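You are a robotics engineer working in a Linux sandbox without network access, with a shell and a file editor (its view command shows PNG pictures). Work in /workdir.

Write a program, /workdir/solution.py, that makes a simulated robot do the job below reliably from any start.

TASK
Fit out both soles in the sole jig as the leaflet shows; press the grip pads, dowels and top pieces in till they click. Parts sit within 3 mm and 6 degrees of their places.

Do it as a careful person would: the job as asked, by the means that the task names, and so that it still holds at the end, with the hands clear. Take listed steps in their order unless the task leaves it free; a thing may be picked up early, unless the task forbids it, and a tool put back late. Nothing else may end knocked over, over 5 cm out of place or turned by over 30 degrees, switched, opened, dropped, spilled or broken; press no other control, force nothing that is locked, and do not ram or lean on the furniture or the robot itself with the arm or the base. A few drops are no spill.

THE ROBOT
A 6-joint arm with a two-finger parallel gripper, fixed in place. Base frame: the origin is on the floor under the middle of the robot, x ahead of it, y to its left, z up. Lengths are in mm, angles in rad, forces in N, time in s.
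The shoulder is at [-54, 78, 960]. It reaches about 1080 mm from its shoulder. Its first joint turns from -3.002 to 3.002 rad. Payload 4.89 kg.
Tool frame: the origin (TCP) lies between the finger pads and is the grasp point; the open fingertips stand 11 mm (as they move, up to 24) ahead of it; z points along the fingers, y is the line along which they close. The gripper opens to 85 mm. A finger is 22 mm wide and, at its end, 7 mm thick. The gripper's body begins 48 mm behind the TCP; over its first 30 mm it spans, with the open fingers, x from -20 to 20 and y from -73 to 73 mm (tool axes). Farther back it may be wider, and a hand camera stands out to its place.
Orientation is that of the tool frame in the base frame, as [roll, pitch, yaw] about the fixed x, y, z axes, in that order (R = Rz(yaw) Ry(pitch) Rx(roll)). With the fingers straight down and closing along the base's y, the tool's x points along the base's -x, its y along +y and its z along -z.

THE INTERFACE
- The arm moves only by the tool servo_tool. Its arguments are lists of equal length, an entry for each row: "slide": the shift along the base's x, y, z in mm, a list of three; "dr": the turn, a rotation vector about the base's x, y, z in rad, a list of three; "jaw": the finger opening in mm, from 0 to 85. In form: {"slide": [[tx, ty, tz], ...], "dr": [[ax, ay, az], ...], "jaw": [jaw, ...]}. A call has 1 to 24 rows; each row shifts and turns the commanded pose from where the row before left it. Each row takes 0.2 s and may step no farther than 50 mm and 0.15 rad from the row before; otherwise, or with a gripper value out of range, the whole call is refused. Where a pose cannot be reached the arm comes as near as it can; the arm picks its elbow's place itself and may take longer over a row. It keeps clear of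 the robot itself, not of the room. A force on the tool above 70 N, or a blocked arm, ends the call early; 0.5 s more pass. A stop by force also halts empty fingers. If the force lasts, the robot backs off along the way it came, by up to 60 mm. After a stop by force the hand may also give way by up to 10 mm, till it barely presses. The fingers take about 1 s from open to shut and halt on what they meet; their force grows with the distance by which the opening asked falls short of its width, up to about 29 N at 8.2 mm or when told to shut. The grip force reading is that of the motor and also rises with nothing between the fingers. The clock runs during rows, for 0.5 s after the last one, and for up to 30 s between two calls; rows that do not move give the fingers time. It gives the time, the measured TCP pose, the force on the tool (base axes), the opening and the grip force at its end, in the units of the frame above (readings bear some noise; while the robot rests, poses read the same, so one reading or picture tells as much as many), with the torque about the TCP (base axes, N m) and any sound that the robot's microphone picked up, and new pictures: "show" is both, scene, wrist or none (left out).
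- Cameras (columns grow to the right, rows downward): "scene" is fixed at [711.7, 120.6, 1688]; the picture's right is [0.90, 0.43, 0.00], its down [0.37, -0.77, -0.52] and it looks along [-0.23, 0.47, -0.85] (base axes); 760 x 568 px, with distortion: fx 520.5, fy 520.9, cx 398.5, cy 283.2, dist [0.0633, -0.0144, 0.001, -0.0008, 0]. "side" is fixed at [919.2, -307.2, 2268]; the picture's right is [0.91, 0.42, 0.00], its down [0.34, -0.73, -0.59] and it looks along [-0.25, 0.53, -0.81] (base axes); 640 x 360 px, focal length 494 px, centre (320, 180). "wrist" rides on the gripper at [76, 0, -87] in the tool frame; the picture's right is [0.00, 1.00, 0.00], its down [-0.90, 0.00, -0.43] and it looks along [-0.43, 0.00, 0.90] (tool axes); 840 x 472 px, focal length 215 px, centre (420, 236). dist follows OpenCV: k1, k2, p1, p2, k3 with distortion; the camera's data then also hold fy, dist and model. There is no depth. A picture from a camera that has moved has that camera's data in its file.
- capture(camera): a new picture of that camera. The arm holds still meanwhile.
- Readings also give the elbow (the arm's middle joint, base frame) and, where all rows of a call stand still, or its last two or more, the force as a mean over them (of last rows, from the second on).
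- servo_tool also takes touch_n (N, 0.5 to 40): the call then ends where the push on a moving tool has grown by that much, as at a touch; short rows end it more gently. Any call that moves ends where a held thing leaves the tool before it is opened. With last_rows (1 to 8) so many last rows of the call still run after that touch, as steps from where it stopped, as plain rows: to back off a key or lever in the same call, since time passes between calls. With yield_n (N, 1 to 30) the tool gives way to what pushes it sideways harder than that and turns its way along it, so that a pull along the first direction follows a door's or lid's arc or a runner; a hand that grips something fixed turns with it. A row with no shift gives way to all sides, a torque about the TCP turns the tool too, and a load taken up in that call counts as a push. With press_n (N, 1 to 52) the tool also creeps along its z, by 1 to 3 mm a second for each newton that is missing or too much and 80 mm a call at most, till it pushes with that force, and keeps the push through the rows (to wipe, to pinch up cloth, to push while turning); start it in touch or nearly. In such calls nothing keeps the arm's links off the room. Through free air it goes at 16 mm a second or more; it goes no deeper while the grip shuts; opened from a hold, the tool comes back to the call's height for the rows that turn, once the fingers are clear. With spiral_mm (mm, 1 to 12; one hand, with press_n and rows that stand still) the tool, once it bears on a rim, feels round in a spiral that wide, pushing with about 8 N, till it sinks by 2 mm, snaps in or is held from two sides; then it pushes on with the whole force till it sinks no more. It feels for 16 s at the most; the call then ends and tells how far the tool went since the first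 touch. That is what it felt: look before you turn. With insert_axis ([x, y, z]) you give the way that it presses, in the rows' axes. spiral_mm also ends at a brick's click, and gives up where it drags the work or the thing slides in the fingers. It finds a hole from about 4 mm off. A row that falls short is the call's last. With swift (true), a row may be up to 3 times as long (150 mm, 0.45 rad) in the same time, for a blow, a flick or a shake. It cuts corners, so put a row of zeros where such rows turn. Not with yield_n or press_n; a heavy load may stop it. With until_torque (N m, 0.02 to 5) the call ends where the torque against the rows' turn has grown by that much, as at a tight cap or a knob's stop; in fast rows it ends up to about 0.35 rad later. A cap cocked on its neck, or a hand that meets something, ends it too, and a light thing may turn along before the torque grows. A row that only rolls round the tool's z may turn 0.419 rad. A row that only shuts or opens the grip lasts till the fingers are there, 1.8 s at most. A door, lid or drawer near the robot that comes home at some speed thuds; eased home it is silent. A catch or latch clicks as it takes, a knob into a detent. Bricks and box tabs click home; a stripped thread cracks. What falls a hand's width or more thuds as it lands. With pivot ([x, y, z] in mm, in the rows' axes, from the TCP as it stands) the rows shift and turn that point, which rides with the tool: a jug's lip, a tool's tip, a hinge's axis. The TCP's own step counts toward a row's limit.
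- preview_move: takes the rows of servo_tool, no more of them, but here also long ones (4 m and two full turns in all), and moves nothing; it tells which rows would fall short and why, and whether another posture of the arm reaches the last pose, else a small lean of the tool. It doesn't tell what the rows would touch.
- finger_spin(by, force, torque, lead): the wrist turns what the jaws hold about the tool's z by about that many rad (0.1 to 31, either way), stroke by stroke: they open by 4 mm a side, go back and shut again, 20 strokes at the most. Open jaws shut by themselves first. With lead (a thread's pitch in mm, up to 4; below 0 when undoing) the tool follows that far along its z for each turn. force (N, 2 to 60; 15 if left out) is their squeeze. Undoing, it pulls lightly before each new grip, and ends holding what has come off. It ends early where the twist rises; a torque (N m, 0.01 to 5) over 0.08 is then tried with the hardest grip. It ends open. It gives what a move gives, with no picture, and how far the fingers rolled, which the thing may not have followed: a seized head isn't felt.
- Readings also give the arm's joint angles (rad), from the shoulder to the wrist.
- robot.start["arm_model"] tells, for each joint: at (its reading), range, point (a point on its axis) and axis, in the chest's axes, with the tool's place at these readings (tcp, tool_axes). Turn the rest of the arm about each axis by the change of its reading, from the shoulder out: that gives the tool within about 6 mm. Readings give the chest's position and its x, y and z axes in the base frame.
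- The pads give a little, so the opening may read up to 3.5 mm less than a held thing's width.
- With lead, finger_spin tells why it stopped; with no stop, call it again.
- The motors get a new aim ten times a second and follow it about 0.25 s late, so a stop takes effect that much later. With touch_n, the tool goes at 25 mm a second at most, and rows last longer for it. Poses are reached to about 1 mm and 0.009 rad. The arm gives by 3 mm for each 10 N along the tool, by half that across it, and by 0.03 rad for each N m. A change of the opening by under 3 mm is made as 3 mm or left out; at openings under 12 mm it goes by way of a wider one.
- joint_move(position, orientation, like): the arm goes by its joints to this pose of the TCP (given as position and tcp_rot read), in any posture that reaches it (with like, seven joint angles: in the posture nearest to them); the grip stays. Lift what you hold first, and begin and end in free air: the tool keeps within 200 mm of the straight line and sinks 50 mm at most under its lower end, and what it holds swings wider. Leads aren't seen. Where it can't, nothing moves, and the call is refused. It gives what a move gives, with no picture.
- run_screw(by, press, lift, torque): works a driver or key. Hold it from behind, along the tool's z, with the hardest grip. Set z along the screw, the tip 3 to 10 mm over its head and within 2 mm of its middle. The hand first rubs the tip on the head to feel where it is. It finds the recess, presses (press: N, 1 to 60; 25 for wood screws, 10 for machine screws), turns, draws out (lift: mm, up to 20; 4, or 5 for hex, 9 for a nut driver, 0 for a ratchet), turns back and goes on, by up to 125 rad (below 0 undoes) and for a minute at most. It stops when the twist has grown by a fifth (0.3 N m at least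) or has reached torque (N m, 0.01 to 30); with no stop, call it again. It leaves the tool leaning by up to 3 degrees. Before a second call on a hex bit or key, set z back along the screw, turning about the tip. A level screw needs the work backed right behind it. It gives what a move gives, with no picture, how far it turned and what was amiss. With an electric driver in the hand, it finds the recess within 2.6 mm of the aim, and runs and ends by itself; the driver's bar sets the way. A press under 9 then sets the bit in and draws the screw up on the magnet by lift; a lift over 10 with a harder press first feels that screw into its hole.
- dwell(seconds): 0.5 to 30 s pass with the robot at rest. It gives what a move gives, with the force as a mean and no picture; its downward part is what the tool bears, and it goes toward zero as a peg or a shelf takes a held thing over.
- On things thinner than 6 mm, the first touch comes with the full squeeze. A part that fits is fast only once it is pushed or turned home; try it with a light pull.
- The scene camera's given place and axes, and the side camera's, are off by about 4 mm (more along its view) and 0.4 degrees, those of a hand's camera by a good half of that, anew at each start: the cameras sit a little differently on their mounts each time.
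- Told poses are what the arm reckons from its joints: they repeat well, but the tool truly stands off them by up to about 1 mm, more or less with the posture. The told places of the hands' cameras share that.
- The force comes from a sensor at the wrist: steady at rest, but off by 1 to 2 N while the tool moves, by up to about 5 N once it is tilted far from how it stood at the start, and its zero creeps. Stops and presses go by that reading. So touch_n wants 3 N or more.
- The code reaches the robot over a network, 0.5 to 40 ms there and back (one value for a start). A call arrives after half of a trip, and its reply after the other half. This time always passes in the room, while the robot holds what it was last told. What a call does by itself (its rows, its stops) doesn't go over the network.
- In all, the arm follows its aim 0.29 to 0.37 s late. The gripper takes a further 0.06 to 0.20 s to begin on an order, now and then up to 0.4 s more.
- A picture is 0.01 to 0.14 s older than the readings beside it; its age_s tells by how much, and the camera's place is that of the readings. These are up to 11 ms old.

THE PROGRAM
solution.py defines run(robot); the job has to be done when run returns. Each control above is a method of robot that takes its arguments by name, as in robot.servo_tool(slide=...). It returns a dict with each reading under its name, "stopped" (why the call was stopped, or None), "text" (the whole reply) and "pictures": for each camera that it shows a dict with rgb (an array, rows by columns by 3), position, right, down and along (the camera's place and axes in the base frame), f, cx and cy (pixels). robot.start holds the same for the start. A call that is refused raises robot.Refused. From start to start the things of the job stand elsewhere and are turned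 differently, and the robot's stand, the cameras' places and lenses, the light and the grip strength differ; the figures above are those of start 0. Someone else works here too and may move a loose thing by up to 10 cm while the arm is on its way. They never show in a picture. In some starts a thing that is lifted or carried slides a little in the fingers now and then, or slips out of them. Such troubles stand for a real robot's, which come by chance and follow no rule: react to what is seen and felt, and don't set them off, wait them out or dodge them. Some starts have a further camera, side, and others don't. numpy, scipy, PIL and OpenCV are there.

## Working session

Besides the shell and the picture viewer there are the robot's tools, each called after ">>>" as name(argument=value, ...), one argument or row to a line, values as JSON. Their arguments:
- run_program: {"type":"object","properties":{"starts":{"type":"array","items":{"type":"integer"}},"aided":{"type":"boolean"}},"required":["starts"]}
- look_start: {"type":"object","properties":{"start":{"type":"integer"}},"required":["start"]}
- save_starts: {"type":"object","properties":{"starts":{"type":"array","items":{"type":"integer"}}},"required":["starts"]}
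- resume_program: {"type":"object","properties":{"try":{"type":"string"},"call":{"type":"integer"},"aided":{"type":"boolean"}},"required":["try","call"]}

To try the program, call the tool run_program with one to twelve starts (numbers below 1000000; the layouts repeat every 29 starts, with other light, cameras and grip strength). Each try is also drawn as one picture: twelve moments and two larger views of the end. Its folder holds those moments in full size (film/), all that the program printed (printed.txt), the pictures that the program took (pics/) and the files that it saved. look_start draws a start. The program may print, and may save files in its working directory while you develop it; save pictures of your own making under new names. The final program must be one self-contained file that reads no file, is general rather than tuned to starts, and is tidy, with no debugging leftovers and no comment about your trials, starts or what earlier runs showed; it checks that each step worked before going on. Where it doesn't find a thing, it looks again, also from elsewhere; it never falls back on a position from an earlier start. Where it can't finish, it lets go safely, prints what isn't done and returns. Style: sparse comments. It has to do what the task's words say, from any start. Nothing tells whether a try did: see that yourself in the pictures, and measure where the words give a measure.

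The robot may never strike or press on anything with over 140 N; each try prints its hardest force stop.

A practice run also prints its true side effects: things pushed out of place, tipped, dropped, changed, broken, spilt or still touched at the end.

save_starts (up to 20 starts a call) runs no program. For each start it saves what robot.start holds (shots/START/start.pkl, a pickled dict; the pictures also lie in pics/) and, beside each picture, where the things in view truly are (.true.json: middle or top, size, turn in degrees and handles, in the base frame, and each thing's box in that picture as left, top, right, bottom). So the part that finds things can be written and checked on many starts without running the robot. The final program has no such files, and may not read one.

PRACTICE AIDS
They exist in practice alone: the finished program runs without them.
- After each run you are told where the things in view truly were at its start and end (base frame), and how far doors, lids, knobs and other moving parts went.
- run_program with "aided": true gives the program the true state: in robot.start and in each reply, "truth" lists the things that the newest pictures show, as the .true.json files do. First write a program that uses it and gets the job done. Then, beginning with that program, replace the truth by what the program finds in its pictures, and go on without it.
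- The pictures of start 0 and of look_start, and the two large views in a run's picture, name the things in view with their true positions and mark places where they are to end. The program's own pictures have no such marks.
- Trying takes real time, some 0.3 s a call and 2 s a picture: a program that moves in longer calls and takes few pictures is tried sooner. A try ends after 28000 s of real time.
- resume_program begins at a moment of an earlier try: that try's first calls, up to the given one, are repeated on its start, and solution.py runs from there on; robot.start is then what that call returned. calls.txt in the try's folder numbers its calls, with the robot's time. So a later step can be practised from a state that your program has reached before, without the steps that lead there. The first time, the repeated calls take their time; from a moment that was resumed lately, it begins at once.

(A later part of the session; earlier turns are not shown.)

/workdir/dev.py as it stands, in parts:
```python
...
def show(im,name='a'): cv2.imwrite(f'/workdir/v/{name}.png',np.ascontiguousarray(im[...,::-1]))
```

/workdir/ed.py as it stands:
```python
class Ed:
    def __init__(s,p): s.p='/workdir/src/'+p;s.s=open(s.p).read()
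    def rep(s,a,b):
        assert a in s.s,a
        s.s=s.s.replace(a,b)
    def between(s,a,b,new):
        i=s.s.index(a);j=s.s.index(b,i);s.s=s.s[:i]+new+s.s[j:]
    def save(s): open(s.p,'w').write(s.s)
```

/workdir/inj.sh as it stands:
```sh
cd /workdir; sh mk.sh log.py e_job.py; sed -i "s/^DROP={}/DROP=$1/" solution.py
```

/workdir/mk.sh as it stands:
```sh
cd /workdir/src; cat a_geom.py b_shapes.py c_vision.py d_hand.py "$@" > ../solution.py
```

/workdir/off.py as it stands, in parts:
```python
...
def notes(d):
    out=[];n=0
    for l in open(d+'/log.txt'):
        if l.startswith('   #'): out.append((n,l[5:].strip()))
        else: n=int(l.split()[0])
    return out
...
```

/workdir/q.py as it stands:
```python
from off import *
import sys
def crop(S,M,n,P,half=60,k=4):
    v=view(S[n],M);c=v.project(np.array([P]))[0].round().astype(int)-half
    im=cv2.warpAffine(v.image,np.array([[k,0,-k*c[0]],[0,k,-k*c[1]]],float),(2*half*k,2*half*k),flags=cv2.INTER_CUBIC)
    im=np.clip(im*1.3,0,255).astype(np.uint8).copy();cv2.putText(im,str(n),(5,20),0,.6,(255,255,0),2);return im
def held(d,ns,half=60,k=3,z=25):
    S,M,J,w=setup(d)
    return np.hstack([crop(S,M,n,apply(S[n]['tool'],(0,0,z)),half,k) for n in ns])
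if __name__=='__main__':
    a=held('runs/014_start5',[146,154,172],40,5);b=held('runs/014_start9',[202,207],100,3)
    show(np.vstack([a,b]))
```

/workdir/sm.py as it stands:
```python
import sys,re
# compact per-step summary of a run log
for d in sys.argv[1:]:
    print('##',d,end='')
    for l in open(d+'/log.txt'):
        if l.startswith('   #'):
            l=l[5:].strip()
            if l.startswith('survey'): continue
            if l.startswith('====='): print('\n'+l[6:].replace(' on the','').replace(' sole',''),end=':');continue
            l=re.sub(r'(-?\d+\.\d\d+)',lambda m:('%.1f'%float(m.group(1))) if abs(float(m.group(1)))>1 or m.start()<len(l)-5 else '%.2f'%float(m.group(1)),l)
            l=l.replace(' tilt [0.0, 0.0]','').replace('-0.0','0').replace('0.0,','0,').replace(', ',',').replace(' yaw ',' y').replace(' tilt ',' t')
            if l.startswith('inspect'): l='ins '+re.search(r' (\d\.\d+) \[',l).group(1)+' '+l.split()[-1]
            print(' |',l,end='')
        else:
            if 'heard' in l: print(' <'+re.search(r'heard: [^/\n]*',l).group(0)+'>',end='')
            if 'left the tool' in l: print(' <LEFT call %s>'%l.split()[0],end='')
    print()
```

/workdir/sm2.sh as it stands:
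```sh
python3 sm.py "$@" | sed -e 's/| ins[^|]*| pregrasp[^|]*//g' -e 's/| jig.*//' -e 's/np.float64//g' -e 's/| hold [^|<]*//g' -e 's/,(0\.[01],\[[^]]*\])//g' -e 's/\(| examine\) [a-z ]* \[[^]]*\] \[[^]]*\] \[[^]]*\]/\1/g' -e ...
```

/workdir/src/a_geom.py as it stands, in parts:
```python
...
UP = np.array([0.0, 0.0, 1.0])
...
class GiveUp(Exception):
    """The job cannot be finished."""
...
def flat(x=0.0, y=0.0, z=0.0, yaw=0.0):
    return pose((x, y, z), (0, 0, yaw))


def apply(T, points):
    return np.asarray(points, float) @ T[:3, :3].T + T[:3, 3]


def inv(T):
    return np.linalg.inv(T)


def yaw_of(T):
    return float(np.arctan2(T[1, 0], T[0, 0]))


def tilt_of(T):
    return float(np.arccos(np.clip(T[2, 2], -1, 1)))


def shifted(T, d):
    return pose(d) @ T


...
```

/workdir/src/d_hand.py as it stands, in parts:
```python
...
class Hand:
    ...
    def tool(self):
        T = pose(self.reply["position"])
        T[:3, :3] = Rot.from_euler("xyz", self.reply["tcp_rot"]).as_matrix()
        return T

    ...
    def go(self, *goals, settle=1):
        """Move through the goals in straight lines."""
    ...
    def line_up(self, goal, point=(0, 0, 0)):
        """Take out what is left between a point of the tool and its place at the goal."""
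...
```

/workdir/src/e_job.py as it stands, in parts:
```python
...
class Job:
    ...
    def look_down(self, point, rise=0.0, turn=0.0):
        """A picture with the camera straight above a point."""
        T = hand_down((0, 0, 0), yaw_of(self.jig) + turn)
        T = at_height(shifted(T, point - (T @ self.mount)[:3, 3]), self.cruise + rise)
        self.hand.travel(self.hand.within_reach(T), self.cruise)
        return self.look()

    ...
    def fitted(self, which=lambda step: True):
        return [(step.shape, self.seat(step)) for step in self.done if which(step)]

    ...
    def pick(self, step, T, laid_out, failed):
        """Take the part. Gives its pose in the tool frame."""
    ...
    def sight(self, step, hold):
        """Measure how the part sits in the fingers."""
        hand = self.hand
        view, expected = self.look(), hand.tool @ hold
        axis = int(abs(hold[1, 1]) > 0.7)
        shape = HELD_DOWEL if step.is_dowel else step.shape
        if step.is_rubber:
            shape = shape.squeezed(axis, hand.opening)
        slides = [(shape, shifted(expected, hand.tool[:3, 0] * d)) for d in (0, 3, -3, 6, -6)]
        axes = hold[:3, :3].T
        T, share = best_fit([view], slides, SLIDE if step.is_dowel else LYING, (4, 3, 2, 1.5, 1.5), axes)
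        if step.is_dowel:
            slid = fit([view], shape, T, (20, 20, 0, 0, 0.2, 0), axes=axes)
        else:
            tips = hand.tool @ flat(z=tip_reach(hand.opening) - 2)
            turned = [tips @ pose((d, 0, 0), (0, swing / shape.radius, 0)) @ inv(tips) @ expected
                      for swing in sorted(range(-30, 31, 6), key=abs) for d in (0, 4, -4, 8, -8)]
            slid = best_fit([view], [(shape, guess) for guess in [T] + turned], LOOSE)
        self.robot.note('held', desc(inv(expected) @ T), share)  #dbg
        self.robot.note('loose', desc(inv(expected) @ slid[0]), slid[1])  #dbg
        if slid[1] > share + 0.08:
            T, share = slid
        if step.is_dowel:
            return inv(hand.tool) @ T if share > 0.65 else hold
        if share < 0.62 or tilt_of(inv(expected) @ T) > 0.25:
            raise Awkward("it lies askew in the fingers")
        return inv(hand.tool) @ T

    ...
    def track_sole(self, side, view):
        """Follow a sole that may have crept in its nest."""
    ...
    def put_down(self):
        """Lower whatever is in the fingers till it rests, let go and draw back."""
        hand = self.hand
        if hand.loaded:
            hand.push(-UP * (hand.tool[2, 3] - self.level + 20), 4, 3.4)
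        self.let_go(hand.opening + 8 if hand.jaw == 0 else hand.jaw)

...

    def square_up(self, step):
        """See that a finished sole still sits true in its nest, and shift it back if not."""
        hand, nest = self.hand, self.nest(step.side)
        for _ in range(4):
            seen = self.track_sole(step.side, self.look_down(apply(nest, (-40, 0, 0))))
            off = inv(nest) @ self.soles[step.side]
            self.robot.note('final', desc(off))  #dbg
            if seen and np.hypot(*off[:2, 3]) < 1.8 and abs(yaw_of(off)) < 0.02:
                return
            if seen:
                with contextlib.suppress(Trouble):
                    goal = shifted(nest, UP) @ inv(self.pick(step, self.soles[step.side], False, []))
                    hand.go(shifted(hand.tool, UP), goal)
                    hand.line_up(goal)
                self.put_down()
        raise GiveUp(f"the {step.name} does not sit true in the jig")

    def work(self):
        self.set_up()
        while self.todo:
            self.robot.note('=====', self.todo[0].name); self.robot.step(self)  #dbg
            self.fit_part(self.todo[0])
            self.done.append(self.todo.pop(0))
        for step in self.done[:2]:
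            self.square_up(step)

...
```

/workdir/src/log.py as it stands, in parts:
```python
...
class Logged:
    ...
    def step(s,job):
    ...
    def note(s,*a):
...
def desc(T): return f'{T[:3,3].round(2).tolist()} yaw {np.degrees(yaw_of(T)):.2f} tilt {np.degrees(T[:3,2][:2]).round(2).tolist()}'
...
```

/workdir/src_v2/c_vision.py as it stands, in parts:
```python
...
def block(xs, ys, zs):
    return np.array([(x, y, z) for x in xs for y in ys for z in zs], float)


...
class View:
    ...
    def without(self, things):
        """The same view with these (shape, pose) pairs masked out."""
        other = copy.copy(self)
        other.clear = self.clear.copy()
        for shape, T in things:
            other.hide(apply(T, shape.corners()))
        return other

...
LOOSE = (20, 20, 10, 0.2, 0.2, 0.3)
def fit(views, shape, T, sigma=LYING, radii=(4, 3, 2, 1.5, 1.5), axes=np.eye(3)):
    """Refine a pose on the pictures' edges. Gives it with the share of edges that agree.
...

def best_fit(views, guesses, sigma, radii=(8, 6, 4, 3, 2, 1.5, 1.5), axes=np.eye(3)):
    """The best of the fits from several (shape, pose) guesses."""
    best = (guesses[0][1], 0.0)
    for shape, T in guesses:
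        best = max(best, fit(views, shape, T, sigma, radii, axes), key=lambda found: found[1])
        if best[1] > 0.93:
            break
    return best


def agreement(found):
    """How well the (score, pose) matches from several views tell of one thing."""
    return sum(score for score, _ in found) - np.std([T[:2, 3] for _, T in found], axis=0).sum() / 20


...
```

```bash
cd /workdir; sh sm2.sh runs/030_start30 runs/030_start32 | grep -E "^dowel|##" | sed -e 's/| check 0 [^|]*//g' -e 's/| underside[^|]*//g' | cut -c1-1500; for s in 31 33; do sh sm2.sh runs/030_start$s | grep -E "^square" | cut -c1-900; grep -A12 "== square" runs/030_start$s/log.txt | cut -c1-200 | head -14; done
```

```text
## runs/030_start30 
dowel left: | INJECT 9 13 | !! a move was stopped | plugged 0.4 | hunt [(0.1,[-136,-182]),(0,[-150,-187]),(0,[-101,-286]),(0,[-101,-288]),(0,[-102,-181]),(0,[17,-131]),(0,[-104,-224]),(0,[-105,-277]),(0,[-146,-184]),(0,[-105,-231])] | held [0.9,-0.1,0] y0 1 | loose [1,-0.1,0] y0 t[0.4,0] 1 | err [0.2,-0.5,10.5] | err [0.5,-0.3,5.4] <heard: snap> | err [-1.6,-0.5,-3.7] | plugged 1.3 TRUE [-76,63,18] t3
dowel left: | held [-0.1,0.4,0] y0 1 | loose [-0.1,0.4,0] y0 t[-0.1,0] 1 | err [0,0.2,10.1] | err [-0.2,-0.1,5.5] <heard: snap> | err [1.5,-0.5,-4.3] | plugged 1.3 TRUE [-103,63,18] t3
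dowel right: | held [0.1,0,0] y0 1 | loose [0.2,0,0] y0 t[0.2,0] 1 | err [0,-0.4,10.3] | err [0.2,-0.5,5.5] <heard: snap> | err [1.8,-0.6,-3.8] | plugged 1.2 TRUE [-77,-66,18] t3
dowel right: | ins 0 0.34 | ins 0 0.41 | hunt [(0.1,[64,-288]),(0,[38,-328]),(0,[62,-323]),(0,[50,-329]),(0,[64,-302]),(0,[40,-304])] | hunt [(0.1,[-115,-180]),(0,[-103,-182]),(0,[-125,-180]),(0,[36,-132]),(0,[-100,-185]),(0,[46,-131]),(0,[-145,-181]),(0,[-121,-231]),(0,[-106,-231])] | hunt [(0.1,[-72,572]),(0,[36,168]),(0,[-14,567]),(0,[-70,610]),(0,[37,431]),(0,[48,431]),(0,[36,178]),(0,[-251,221]),(0,[-235,356]),(0,[-244,194]),(0,[-234,233])] | hunt [(0.3,[297,-262]),(0.2,[267,-250]),(0.2,[273,-225]),(0.2,[273,-208]),(0.2,[266,-266]),(0.2,[284,-267]),(0.2,[305,-256]),(0.2,[244,-224])] | examine y51 t[41.9,39.1] 0.3 in jig [ 273 -279.9 14. ] | examine y29.4 t[42.7,32.8] 0.4 in jig [ 353.6 -276.3 -63.1] | examine y-159 t[52.6,15.9] 0.3 in jig [ 241.5 -233.4 60.8] | hunt [(0.2,[307,74]),(0.2,[308,77])] | examine y-83.9 t[4.9,50.6] 0.6 in jig [268.8 71.7 31.9] | examine y177.6 t[-56.6,9.1] 0.4 in jig [297.5 -69.2 -18. ] | examine y163.3 t[-55.2,15.5] 0.3 in jig [276.1 10.5 14. ] | hunt [(0.1,[142,421]),(0,[141,411]),(0,[142,159]),(0,[87,561]),(0,[152,159]),(0,[153,411]),(0,[132,61]),(0,[49,575]),(0,[57,553]),(0,[44,557]),(0,[102,339])]
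## runs/030_start32 
dowel left: | INJECT 3 13 | !! a move was stopped | plugged 0.4 | hunt [(0.6,[40,-404]),(0.6,[44,-444]),(0.5,[0,-405]),(0.4,[45,-407]),(0.4,[4,-410]),(0.4,[45,-446]),(0.2,[50,-414]),(0.2,[10,-416])] | examine y0 t[0,0.1] 1 in jig [ 38.1 -436.1 15.6] TRUE [37,-436,0] t0 | held [-0.3,0.2,0] y0 1 | loose [-0.6,0.2,0] y0 t[-0.8,0] 1 | err [-0.4,-0.4,9.5] | err [-0.6,-0.4,5.8] <heard: snap> | err [1.4,-0.1,-1] | plugged 1.3 TRUE [-78,64,16] t3
dowel left: | INJECT 12 14 | !! a move was stopped | plugged 0.4 TRUE [-78,64,16] t3 | hunt [(0.6,[-122,8]),(0.3,[-117,6]),(0.3,[-132,12]),(0.2,[-136,13]),(0,[-156,-221]),(0,[-132,-222]),(0,[1,122]),(0,[1,-126])] | examine y21.1 t[53.4,20.9] 1 in jig [-109.6 3.2 -10. ] TRUE [-124,9,-11] t90 | plan ((1.1),'[-21.6,0,4.3] y-180 t[41.9,0]',8,16,'fit') | held [-0.3,1.7,-0.3] y0 0.86 | loose [-0.1,1.7,-0.1] y0 t[3.1,0] 0.81 | err [-0.2,0,9.7] | err [-0.3,0.2,4.5] <heard: snap> | err [-1.5,1,-3.1] | plugged 1.1 TRUE [-105,64,16] t3
dowel right: | ins 0 0 | held [0.2,0,0] y0 1 | loose [0.1,0,0] y0 t[-0.2,0] 1 | err [0.1,0.6,10] | err [-0.1,0.6,5.3] <heard: snap> | err [1.7,0.5,-2.5] | plugged 1 TRUE [-79,-65,16] t3
dowel right: | hunt [(0.1,[-177,-327])] | hunt [(0.1,[-144,-221]),(0,[47,137]),(0,[49,-137]),(0,[-16,-242]),(0,[-130,-222]),(0,[-7,-254]),(0,[-13,-247]),(0,[17,-224]),(0,[5,-221]),(0,[36,-213])] | examine y107.2 t[37.4,43.3] 0.5 in jig [-127.7 -219.2 2.3] | hunt [(0.1,[47,442]),(0,[-70,577]),(0,[-69,610]),(0,[47,184]),(0,[46,433]),(0,[58,432]),(0,[58,185]),(0,[-241,189]),(0,[-251,217]),(0,[-241,201]),(0,[-255,205])] | hunt [(0.1,[-12,-317]),(0,[30,-352]),(0,[39,-301]),(0,[-1,-352])] | hunt [(0.4,[278,21]),(0.3,[266,-3]),(0.2,[280,13]),(0.2,[261,-4]),(0.2,[297,-65]),(0.2,[272,-101]),(0.2,[247,-60]),(0.2,[290,-79])]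 | examine y-176.3 t[-51.8,24.5] 0.3 in jig [281.5 16.1 -18. ] | examine y-0.9 t[51.8,-24.4] 0.2 in jig [289.5 -4 -18. ] | examine y-149 t[31.1,27.3] 0.3 in jig [305.2 -69.9 -30.3] | hunt [(0.2,[275,264]),(0.2,[274,260]),(0.2,[262,242]),(0.2,[259,239]),(0,[140,150]),(0,[140,399]),(0,[268,219]),(0,[288,243])] | examine y91.4 t[-14,55.6] 0.5 in jig [282.4 272.4 -10. ] | examine y-81.2 t[2.7,54.8] 0.8 in jig [273.5 266.8 -6.6] | !! there is no room for the fingers | plugged 0.4 TRUE [-79,-65,16] t3 | hunt [(0.2,[250,252]),(0.2,[251,258]),(0.2,[262,282]),(0.2,[372,246])] | examine y89.1 t[-13.1,55.8] 0.5 in jig [281.9 271.6 -10. ] | examine y90.4 t[-16.4,54.9] 0.5 in jig [279.1 282 -10. ] | examine y0 t[57.3,0] 0 in jig [361.9 236.9 -10. ] | hunt [(0.1,[-181,-336])] | hunt [(0.1,[-144,-221]),(0,[47,-137]),(0,[-136,-220]),(0,[46,138]),(0,[140,74]),(0,[-121,62]),(0,[-150,-
square: | final [2.2,-0.1,0] y-0.2 | final [-0.3,0.1,0] y0.2 
square: | final [-0.8,0.5,0] y-0.2 | final [-0.8,0.5,0] y-0.2 | final [-0.8,0.5,0] y-0.2 | final [-0.8,0.5,0] y-0.2
   # ===== square
464 t581.6 6r [48.5, 46.1, 49.1] j61.6  -> [426.1, 734.3, 851.2] F[1.8, -0.9, 0.3] w61.6 g0.0 mean force: [1.72, -0.62, 0.2]
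465 capture {'camera': 'wrist'}
   # sole [2.69, 0.0, 0.0] yaw 0.13 tilt [0.0, 0.0] 0.96
   # final [2.21, -0.15, 0.0] yaw -0.23 tilt [0.0, 0.0]
466 t583.3 5r [-48.8, -45.3, -25.0] j69.0  -> [377.1, 690.2, 826.5] F[1.6, -0.7, 0.2] w69.6 g0.1 mean force: [1.59, -0.67, -0.02]
467 t584.2 2r [0.2, -0.9, -0.3] j69.0  -> [377.3, 689.0, 826.6] F[1.4, -0.9, 0.3] w69.6 g0.0 
468 t586.9 10r [0.0, 0.0, -49.4] j69.0 {'touch_n': 5} -> [377.9, 688.5, 777.1] F[1.6, -0.5, 0.7] w69.6 g0.1 
469 t587.6 1r [0.0, 0.0, 0.0] j69.0  -> [377.9, 688.5, 777.1] F[1.4, -0.9, 0.6] w69.6 g0.0 mean force: [1.51, -0.76, 0.61]
470 t589.6 2r [0.0, 0.0, 0.0] j0.0  -> [377.7, 688.6, 777.3] F[0.8, -0.8, 0.7] w53.6 g36.7 mean force: [1.29, -0.74, 1.03]
   # hold [ 0.02 -0.56 -0.14]
471 t590.8 3r [-1.6, -1.5, 1.0] j0.0  -> [375.6, 687.6, 777.6] F[1.7, -0.7, 0.1] w53.6 g37.2 
472 t592.6 2r [0.4, -0.4, 0.6] j0.0  -> [376.2, 686.9, 779.3] F[1.2, -0.4, -1.9] w53.6 g36.7 
--
square: | final [2.6,-0.3,0] y0 | final [0.2,0.1,0] y-0.1 
square: | final [-0.7,0.4,0] y0.5 | final [-0.7,0.4,0] y0.5 | final [-0.7,0.4,0] y0.5 | final [-0.7,0.4,0] y0.5
   # ===== square
513 t610.0 6r [42.8, 44.8, 47.8] j62.1  -> [349.9, 663.0, 849.9] F[0.5, -0.7, 0.3] w62.7 g0.1 mean force: [0.55, -0.03, 0.25]
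514 capture {'camera': 'wrist'}
   # sole [3.08, 0.12, 0.0] yaw -0.02 tilt [0.0, 0.0] 0.95
   # final [2.61, -0.3, 0.0] yaw 0.03 tilt [0.0, 0.0]
515 t611.7 5r [-42.7, -45.0, -24.8] j69.0  -> [306.8, 618.1, 825.3] F[0.3, -0.3, 0.2] w69.4 g0.0 mean force: [0.54, -0.16, -0.1]
516 t614.3 10r [0.0, 0.0, -49.2] j69.0 {'touch_n': 5} -> [307.2, 618.3, 776.3] F[0.7, 0.3, 0.5] w69.4 g0.0 
517 t615.2 1r [0.0, 0.0, 0.0] j69.0  -> [307.1, 618.5, 776.4] F[1.0, 0.2, 0.5] w69.4 g0.2 mean force: [0.83, 0.2, 0.37]
518 t616.9 2r [0.0, 0.0, 0.0] j0.0  -> [307.2, 618.3, 776.6] F[1.1, 0.3, 0.2] w54.1 g38.2 mean force: [0.93, -0.02, 0.52]
   # hold [-0.2   0.18 -0.53]
519 t618.1 3r [-2.1, -1.6, 1.0] j0.0  -> [304.9, 616.3, 776.8] F[0.6, 0.1, -0.2] w54.1 g37.9 
520 t620.0 2r [0.2, 0.3, 0.6] j0.0  -> [305.4, 617.0, 777.2] F[1.0, -0.2, -0.4] w54.1 g38.2 
521 t621.2 8r [0.0, 0.0, -25.0] j0.0 {'touch_n': 4} -> [305.4, 617.1, 776.6] F[-0.1, -1.2, 0.7] w54.1 g38.6 stopped in row 3: the force on the tool changed by as much as was asked; the commanded pose 
--
```

```bash
cd /workdir; python3 - <<'E'
from ed import Ed
e=Ed('e_job.py')
e.between('    def square_up(self, step):','    def work(self):','''    def square_up(self, step):
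        """See that a finished sole still sits true in its nest, and set it back if not."""
        hand, nest = self.hand, self.nest(step.side)
        for x in (-40, -25, -55, -40):
            view = self.look_down(apply(nest, (x, 0, 0)))
            if self.track_sole(step.side, view):
                T = self.soles[step.side]
            else:
                guesses = [(step.shape, nest @ flat(*d)) for d in block((0, 6), (0, 5, -5), (3, 8))]
                T, share = best_fit([view.without(self.fitted(lambda s: not s.is_sole))], guesses, LOOSE)
                if share < 0.7:
                    continue
            off = inv(nest) @ T
            self.robot.note('final', desc(off))  #dbg
            if np.linalg.norm(off[:3, 3]) < 1.8 and abs(yaw_of(off)) < 0.02:
                return
            with contextlib.suppress(Trouble):
                rise = UP * (1 + 2.5 * max(off[2, 3], 0))
                goal = shifted(nest, rise) @ inv(self.pick(step, T, False, []))
                hand.go(shifted(hand.tool, rise), goal)
                hand.line_up(goal)
            self.put_down()
        raise GiveUp(f"the {step.name} does not sit true in the jig")

''')
e.save()
E
sh inj.sh "{'square':1}"; cat sm.py | head -30; cat st.py | head -20
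```

```text
import sys,re
# compact per-step summary of a run log
for d in sys.argv[1:]:
    print('##',d,end='')
    for l in open(d+'/log.txt'):
        if l.startswith('   #'):
            l=l[5:].strip()
            if l.startswith('survey'): continue
            if l.startswith('====='): print('\n'+l[6:].replace(' on the','').replace(' sole',''),end=':');continue
            l=re.sub(r'(-?\d+\.\d\d+)',lambda m:('%.1f'%float(m.group(1))) if abs(float(m.group(1)))>1 or m.start()<len(l)-5 else '%.2f'%float(m.group(1)),l)
            l=l.replace(' tilt [0.0, 0.0]','').replace('-0.0','0').replace('0.0,','0,').replace(', ',',').replace(' yaw ',' y').replace(' tilt ',' t')
            if l.startswith('inspect'): l='ins '+re.search(r' (\d\.\d+) \[',l).group(1)+' '+l.split()[-1]
            print(' |',l,end='')
        else:
            if 'heard' in l: print(' <'+re.search(r'heard: [^/\n]*',l).group(0)+'>',end='')
            if 'left the tool' in l: print(' <LEFT call %s>'%l.split()[0],end='')
    print()
import sys,re,numpy as np,collections
D=collections.defaultdict(list)
for d in sys.argv[1:]:
    cur=None;k=0
    for l in open(d+'/log.txt'):
        if not l.startswith('   #'): continue
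        l=l[5:].strip()
        if l.startswith('====='): cur=l[6:].split(' on ')[0].replace('left ','').replace('right ','').replace('dark ','').replace('pale ','').replace('tan ','');continue
        key=l.split()[0]
        if key in('held','loose','err','check','sole','pregrasp'):
            m=re.search(r'\[([-\d.]+), ([-\d.]+), ([-\d.]+)\] yaw ([-\d.]+) tilt \[([-\d.]+), ([-\d.]+)\] ?([\d.]*)',l)
            v=[float(x or 1) for x in m.groups()]
            if key=='held': k=0
            if key=='err': key+=str(k);k+=1
            D[cur,key].append(v)
np.set_printoptions(precision=1,suppress=True,linewidth=200)
for k in sorted(D):
    a=np.array(D[k]);a[:,-1]*=10;print(*k,len(a),'min',a.min(0),'med',np.median(a,0),'max',a.max(0))
```

>>> run_program(
  starts=[34,35],
  aided=true,
)

```text
start 34: the program ran to its end; ended at 558 s after 395 calls; force stops 0; side effects: none; picture: runs/031_start34/film.png
truly, at the start (base frame, mm): left sole middle [266.0, 807.0, 767.0], turned 37.0 degrees; dark heel lift middle [644.0, 446.0, 763.0], turned 38.0 degrees; pale heel lift middle [522.0, 468.0, 763.0], turned 38.0 degrees; tan heel lift middle [708.0, 496.0, 763.0], turned 38.0 degrees; right sole middle [195.0, 901.0, 767.0], turned 37.0 degrees; dark heel lift middle [652.0, 569.0, 763.0], turned 38.0 degrees; pale heel lift middle [700.0, 373.0, 763.0], turned 38.0 degrees; tan heel lift middle [579.0, 395.0, 763.0], turned 38.0 degrees; heel dowel middle [738.0, 427.0, 763.0], turned -52.0 degrees; heel dowel middle [768.0, 450.0, 763.0], turned -52.0 degrees; rubber top piece middle [635.0, 323.0, 764.0], turned 38.0 degrees; grip pad middle [738.0, 595.0, 760.0], turned -52.0 degrees; heel dowel middle [761.0, 396.0, 763.0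], turned -52.0 degrees; heel dowel middle [791.0, 420.0, 763.0], turned -52.0 degrees; rubber top piece middle [587.0, 518.0, 764.0], turned 38.0 degrees; grip pad middle [812.0, 500.0, 760.0], turned -52.0 degrees
truly, at the end (base frame, mm): left sole middle [432.0, 745.0, 767.0], turned 45.0 degrees; dark heel lift middle [369.0, 680.0, 775.0], turned 46.0 degrees; pale heel lift middle [462.0, 588.0, 781.0], turned 45.0 degrees; tan heel lift middle [463.0, 588.0, 787.0], turned 44.0 degrees; right sole middle [526.0, 651.0, 767.0], turned 45.0 degrees; dark heel lift middle [462.0, 588.0, 775.0], turned 45.0 degrees; pale heel lift middle [369.0, 680.0, 781.0], turned 46.0 degrees; tan heel lift middle [370.0, 679.0, 787.0], turned 45.0 degrees; rubber top piece middle [369.0, 679.0, 795.0], turned 45.0 degrees; grip pad middle [566.0, 690.0, 772.0], turned 45.0 degrees; rubber top piece middle [462.0, 588.0, 795.0], turned 46.0 degrees; grip pad middle [470.0, 785.0, 772.0], turned 46.0 degrees; leaflet middle [647.0, 931.0, 873.0], turned -49.0 degrees; heel parts board middle [677.0, 472.0, 750.0], turned -52.0 degrees; sole rest middle [228.0, 853.0, 751.0], turned -53.0 degrees
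top piece on the left sole: it lies askew in the fingers; trying again

start 35: the program ran to its end; ended at 497 s after 352 calls; force stops 0; side effects: none; picture: runs/031_start35/film.png
truly, at the start (base frame, mm): left sole middle [133.0, 818.0, 767.0], turned 57.0 degrees; dark heel lift middle [571.0, 375.0, 763.0], turned 49.0 degrees; pale heel lift middle [448.0, 373.0, 763.0], turned 49.0 degrees; tan heel lift middle [624.0, 436.0, 763.0], turned 49.0 degrees; right sole middle [34.0, 882.0, 767.0], turned 57.0 degrees; dark heel lift middle [555.0, 497.0, 763.0], turned 49.0 degrees; pale heel lift middle [640.0, 314.0, 763.0], turned 49.0 degrees; tan heel lift middle [517.0, 313.0, 763.0], turned 49.0 degrees; heel dowel middle [667.0, 374.0, 763.0], turned -41.0 degrees; heel dowel middle [692.0, 403.0, 763.0], turned -41.0 degrees; rubber top piece middle [587.0, 252.0, 764.0], turned 49.0 degrees; grip pad middle [634.0, 539.0, 760.0], turned -41.0 degrees; heel dowel middle [696.0, 349.0, 763.0], turned -41.0 degrees; heel dowel middle [721.0, 378.0, 763.0], turned -41.0 degrees; rubber top piece middle [501.0, 435.0, 764.0], turned 49.0 degrees; grip pad middle [725.0, 461.0, 760.0], turned -41.0 degrees
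truly, at the end (base frame, mm): left sole middle [326.0, 709.0, 767.0], turned 45.0 degrees; dark heel lift middle [355.0, 553.0, 775.0], turned 45.0 degrees; pale heel lift middle [263.0, 645.0, 781.0], turned 45.0 degrees; tan heel lift middle [355.0, 552.0, 787.0], turned 45.0 degrees; right sole middle [419.0, 615.0, 767.0], turned 45.0 degrees; dark heel lift middle [263.0, 645.0, 775.0], turned 45.0 degrees; pale heel lift middle [355.0, 552.0, 781.0], turned 45.0 degrees; tan heel lift middle [263.0, 645.0, 787.0], turned 45.0 degrees; rubber top piece middle [355.0, 552.0, 795.0], turned 45.0 degrees; grip pad middle [365.0, 749.0, 772.0], turned 45.0 degrees; rubber top piece middle [263.0, 645.0, 795.0], turned 45.0 degrees; grip pad middle [459.0, 654.0, 772.0], turned 46.0 degrees; leaflet middle [559.0, 864.0, 873.0], turned -43.0 degrees; heel parts board middle [599.0, 407.0, 750.0], turned -41.0 degrees
```

```bash
cd /workdir; sh sm2.sh runs/031_start34 runs/031_start35 | grep -E "^square|^top|##" | sed -e 's/| check 0 [^|]*//g' -e 's/| underside[^|]*//g' | cut -c1-700
```

```text
## runs/031_start34 
top piece left: | held [0.1,0.3,0] y0 0.79 | loose [-10.1,-1.7,-2.1] y5.1 t[-29.4,-20.2] 0.92 | !! it lies askew in the fingers | hunt [(0.8,[-191,-1]),(0.2,[-67,-195]),(0.2,[-55,135])] | examine y44.7 t[-0.3,0.1] 1 in jig [-188.2 -0.8 -14.7] TRUE [-188,-1,-17] t0 | plan ((0.9),'[0.1,0,14.2] y180 t[11.4,0]',54,16,'fit') | held [-3.7,0.6,-0.7] y-1.2 t[0,-0.2] 0.6 | loose [0.2,0.4,1.5] y1 t[-0.2,-0.7] 0.87 | err [-0.4,0.6,6.9] | err [-0.2,-0.1,0.5] <heard: snap > | err [0.3,0,-0.9] | check 0.8 [0.2,0.2,-1.1] y-0.1 0.98 
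top piece right: | held [-0.2,0,0] y0.1 0.88 | loose [-11.4,2.5,-1.2] y-5.2 t[-29.5,21.9] 0.88 | err [0.5,0,6.9] | err [0.7,0.1,0.8] <heard: snap > | err [0.7,0.5,-0.6] | check 0.8 [0.1,0.1,-0.8] y0.3 0.99 
square: | final [2.3,-0.4,0] y-0.3 | final [0.1,-0.2,0] y0.2 
square: | final [5,2.1,3] y1.3 t[-1.2,-7.3] | final [0.6,-0.4,0] y0.1
## runs/031_start35 
top piece left: | held [0.1,0.1,0] y0.1 0.94 | loose [-0.1,0.1,0.3] y-0.1 t[0.1,0.4] 0.94 | err [0.3,-0.2,6.6] | err [0.1,-0.4,0.8] <heard: snap > | err [0.5,0.2,-0.4] | check 0.9 [0,0,-0.3] y-0.3 0.99 
top piece right: | held [0.1,0.4,0] y0.2 0.87 | loose [0,0.5,-0.1] y-0.4 t[-0.6,0.8] 0.94 | err [0.6,-0.1,6.3] | err [0.8,-0.1,1.5] <heard: snap > | err [1,0.3,0] | check 0.9 [-0.1,0.1,-0.2] y-0.2 0.98 
square: | final [2.2,-0.2,0] y-0.2 | final [0.3,-0.3,0] y0 
square: | final [4.3,3,4] y0.1 t[-0.2,-8] | final [-0.3,0,0] y0.1
```

```bash
cd /workdir; sh mk.sh log.py e_job.py; cat > h5.py <<'E'
from q import *
d='runs/031_start34';N=notes(d);k=[i for i,(n,l) in enumerate(N) if 'top piece on the left' in l][0]
ns=[n for n,l in N[k:] if l.startswith('held')];print(ns)
show(held(d,ns,55,3,22))
E
python3 h5.py
```

```text
[297, 317, 339]
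```

View /workdir/v/a.png

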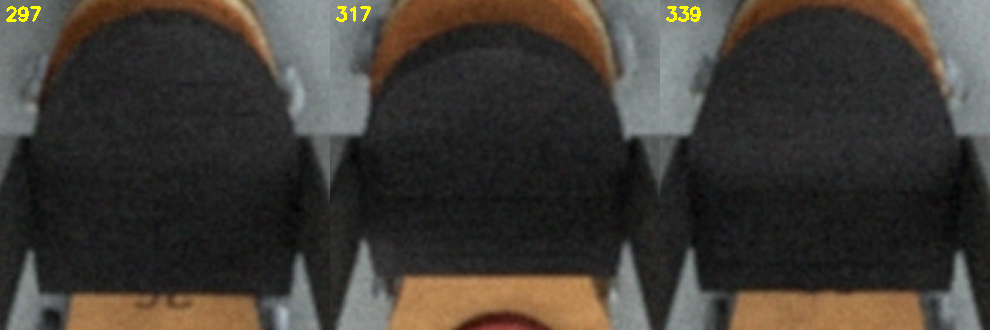

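```bash
cd /workdir; cat > h6.py <<'E'
import glob,re,numpy as np
for d in sorted(glob.glob('runs/0*')):
    if int(d[5:8])<18: continue
    try: L=open(d+'/log.txt').read().split('\n')
    except: continue
    nm=None;h=None;n=0
    for i,l in enumerate(L):
        if l and not l.startswith('   #'): n=l.split()[0]
        if '# =====' in l: nm=l.split('=====')[1]
        if '# held' in l: h=float(l.split()[-1])
        if '# loose' in l and 'dowel' not in nm:
            t=[float(x) for x in re.search(r'tilt \[(.*?)\]',l).group(1).split(',')]
            if np.hypot(*t)>12: print(d[5:],n,nm[:14],h,l[10:],'|',L[i+1][:40],'|',[x[5:40] for x in L[i+2:i+8] if '# err' in x][:1])
E
python3 h6.py
```

```text
023_start19 101  grip pad on t 0.9  [-0.14, 2.07, 1.62] yaw -8.61 tilt [-2.11, 15.1] 0.76 | 102 t157.2 2r [0.8, 0.6, -10.5] j0.0  -> | ['err [0.08, 0.39, 8.44] yaw -0.17 ti']
023_start21 369  top piece on  0.69  [-9.3, -0.27, -3.91] yaw 0.33 tilt [-34.93, -0.98] 0.87 | 370 t515.1 6r [12.6, 12.7, -12.2] j0.0   | ['err [0.35, -0.18, 8.94] yaw 0.03 ti']
023_start21 455  top piece on  0.83  [-13.81, 2.08, 1.09] yaw -3.43 tilt [-31.32, 26.02] 0.87 | 456 t635.0 2r [-0.0, -0.5, -9.5] j0.0  - | ['err [0.27, 0.32, 7.51] yaw -0.05 ti']
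024_start22 276  top piece on  0.84  [-10.11, -0.82, -1.52] yaw 4.45 tilt [-28.98, -16.79] 0.92 | 277 t379.2 2r [0.3, -0.6, -4.6] j0.0  -> | ['err [0.4, 0.35, 7.31] yaw 0.25 tilt']
025_start22 476  top piece on  0.79  [-5.17, -0.64, -3.6] yaw 3.44 tilt [-48.55, -0.19] 0.9 |    # TROUBLE it lies askew in the finger | []
026_start23 42  right sole 0.19  [-10.02, -3.31, -9.49] yaw -3.24 tilt [23.44, 0.29] 0.57 |    # TROUBLE it lies askew in the finger | []
029_start26 120  grip pad on t 0.81  [-6.66, 0.41, -7.96] yaw -4.01 tilt [-49.79, -5.87] 0.89 | 121 t174.7 2r [-0.2, 0.3, -9.3] j0.0  -> | ['err [-0.13, -0.46, 9.04] yaw 0.19 t']
029_start26 129  grip pad on t 0.8  [-5.9, 0.95, -7.97] yaw -8.02 tilt [-48.6, -1.51] 0.87 | 130 t184.7 2r [-0.5, -0.8, -9.4] j0.0  - | ['err [0.38, -0.11, 8.88] yaw -0.01 t']
029_start26 139  grip pad on t 0.82  [-6.69, 1.08, -7.61] yaw -11.25 tilt [-47.66, 3.09] 0.94 |    # TROUBLE it lies askew in the finger | []
029_start27 143  grip pad on t 0.71  [2.24, -1.76, 2.67] yaw 4.70 tilt [-1.24, -12.62] 0.91 | 144 t179.0 3r [5.1, -3.1, -13.3] j0.0  - | ['err [0.4, 0.37, 9.26] yaw 0.21 tilt']
031_start34 297  top piece on  0.79  [-10.12, -1.69, -2.06] yaw 5.12 tilt [-29.39, -20.16] 0.92 |    # TROUBLE it lies askew in the finger | []
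031_start34 339  top piece on  0.88  [-11.36, 2.54, -1.22] yaw -5.21 tilt [-29.47, 21.92] 0.88 | 340 t479.9 2r [0.4, 0.7, -9.2] j0.0  ->  | ['err [0.54, 0.01, 6.9] yaw 0.12 tilt']
```

```bash
cd /workdir; python3 - <<'E'
from ed import Ed
e=Ed('c_vision.py')
e.between('def best_fit(','def agreement(','''def best_fit(views, guesses, sigma, radii=(8, 6, 4, 3, 2, 1.5, 1.5), axes=np.eye(3), possible=lambda T: True):
    """The best of the fits from several (shape, pose) guesses."""
    best = (guesses[0][1], 0.0)
    for shape, guess in guesses:
        T, share = fit(views, shape, guess, sigma, radii, axes)
        if share > best[1] and possible(T):
            best = (T, share)
        if best[1] > 0.93:
            break
    return best


''')
e.save()
e=Ed('e_job.py')
e.rep('''            slid = best_fit([view], [(shape, guess) for guess in [T] + turned], LOOSE)
''','''            slid = best_fit([view], [(shape, guess) for guess in [T] + turned], LOOSE,
                            possible=lambda part: abs(part[:3, 2] @ hand.tool[:3, 1]) < 0.25)
''')
e.rep('''        if slid[1] > share + 0.08:
            T, share = slid
''','''        askew = tilt_of(inv(expected) @ slid[0]) > 0.25
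        if slid[1] > share + (0.04 if askew and not step.is_dowel else 0.08):
            T, share = slid
''')
e.save()
E
sh mk.sh log.py e_job.py; python3 -c "import solution"
```

```text
(no output)
```

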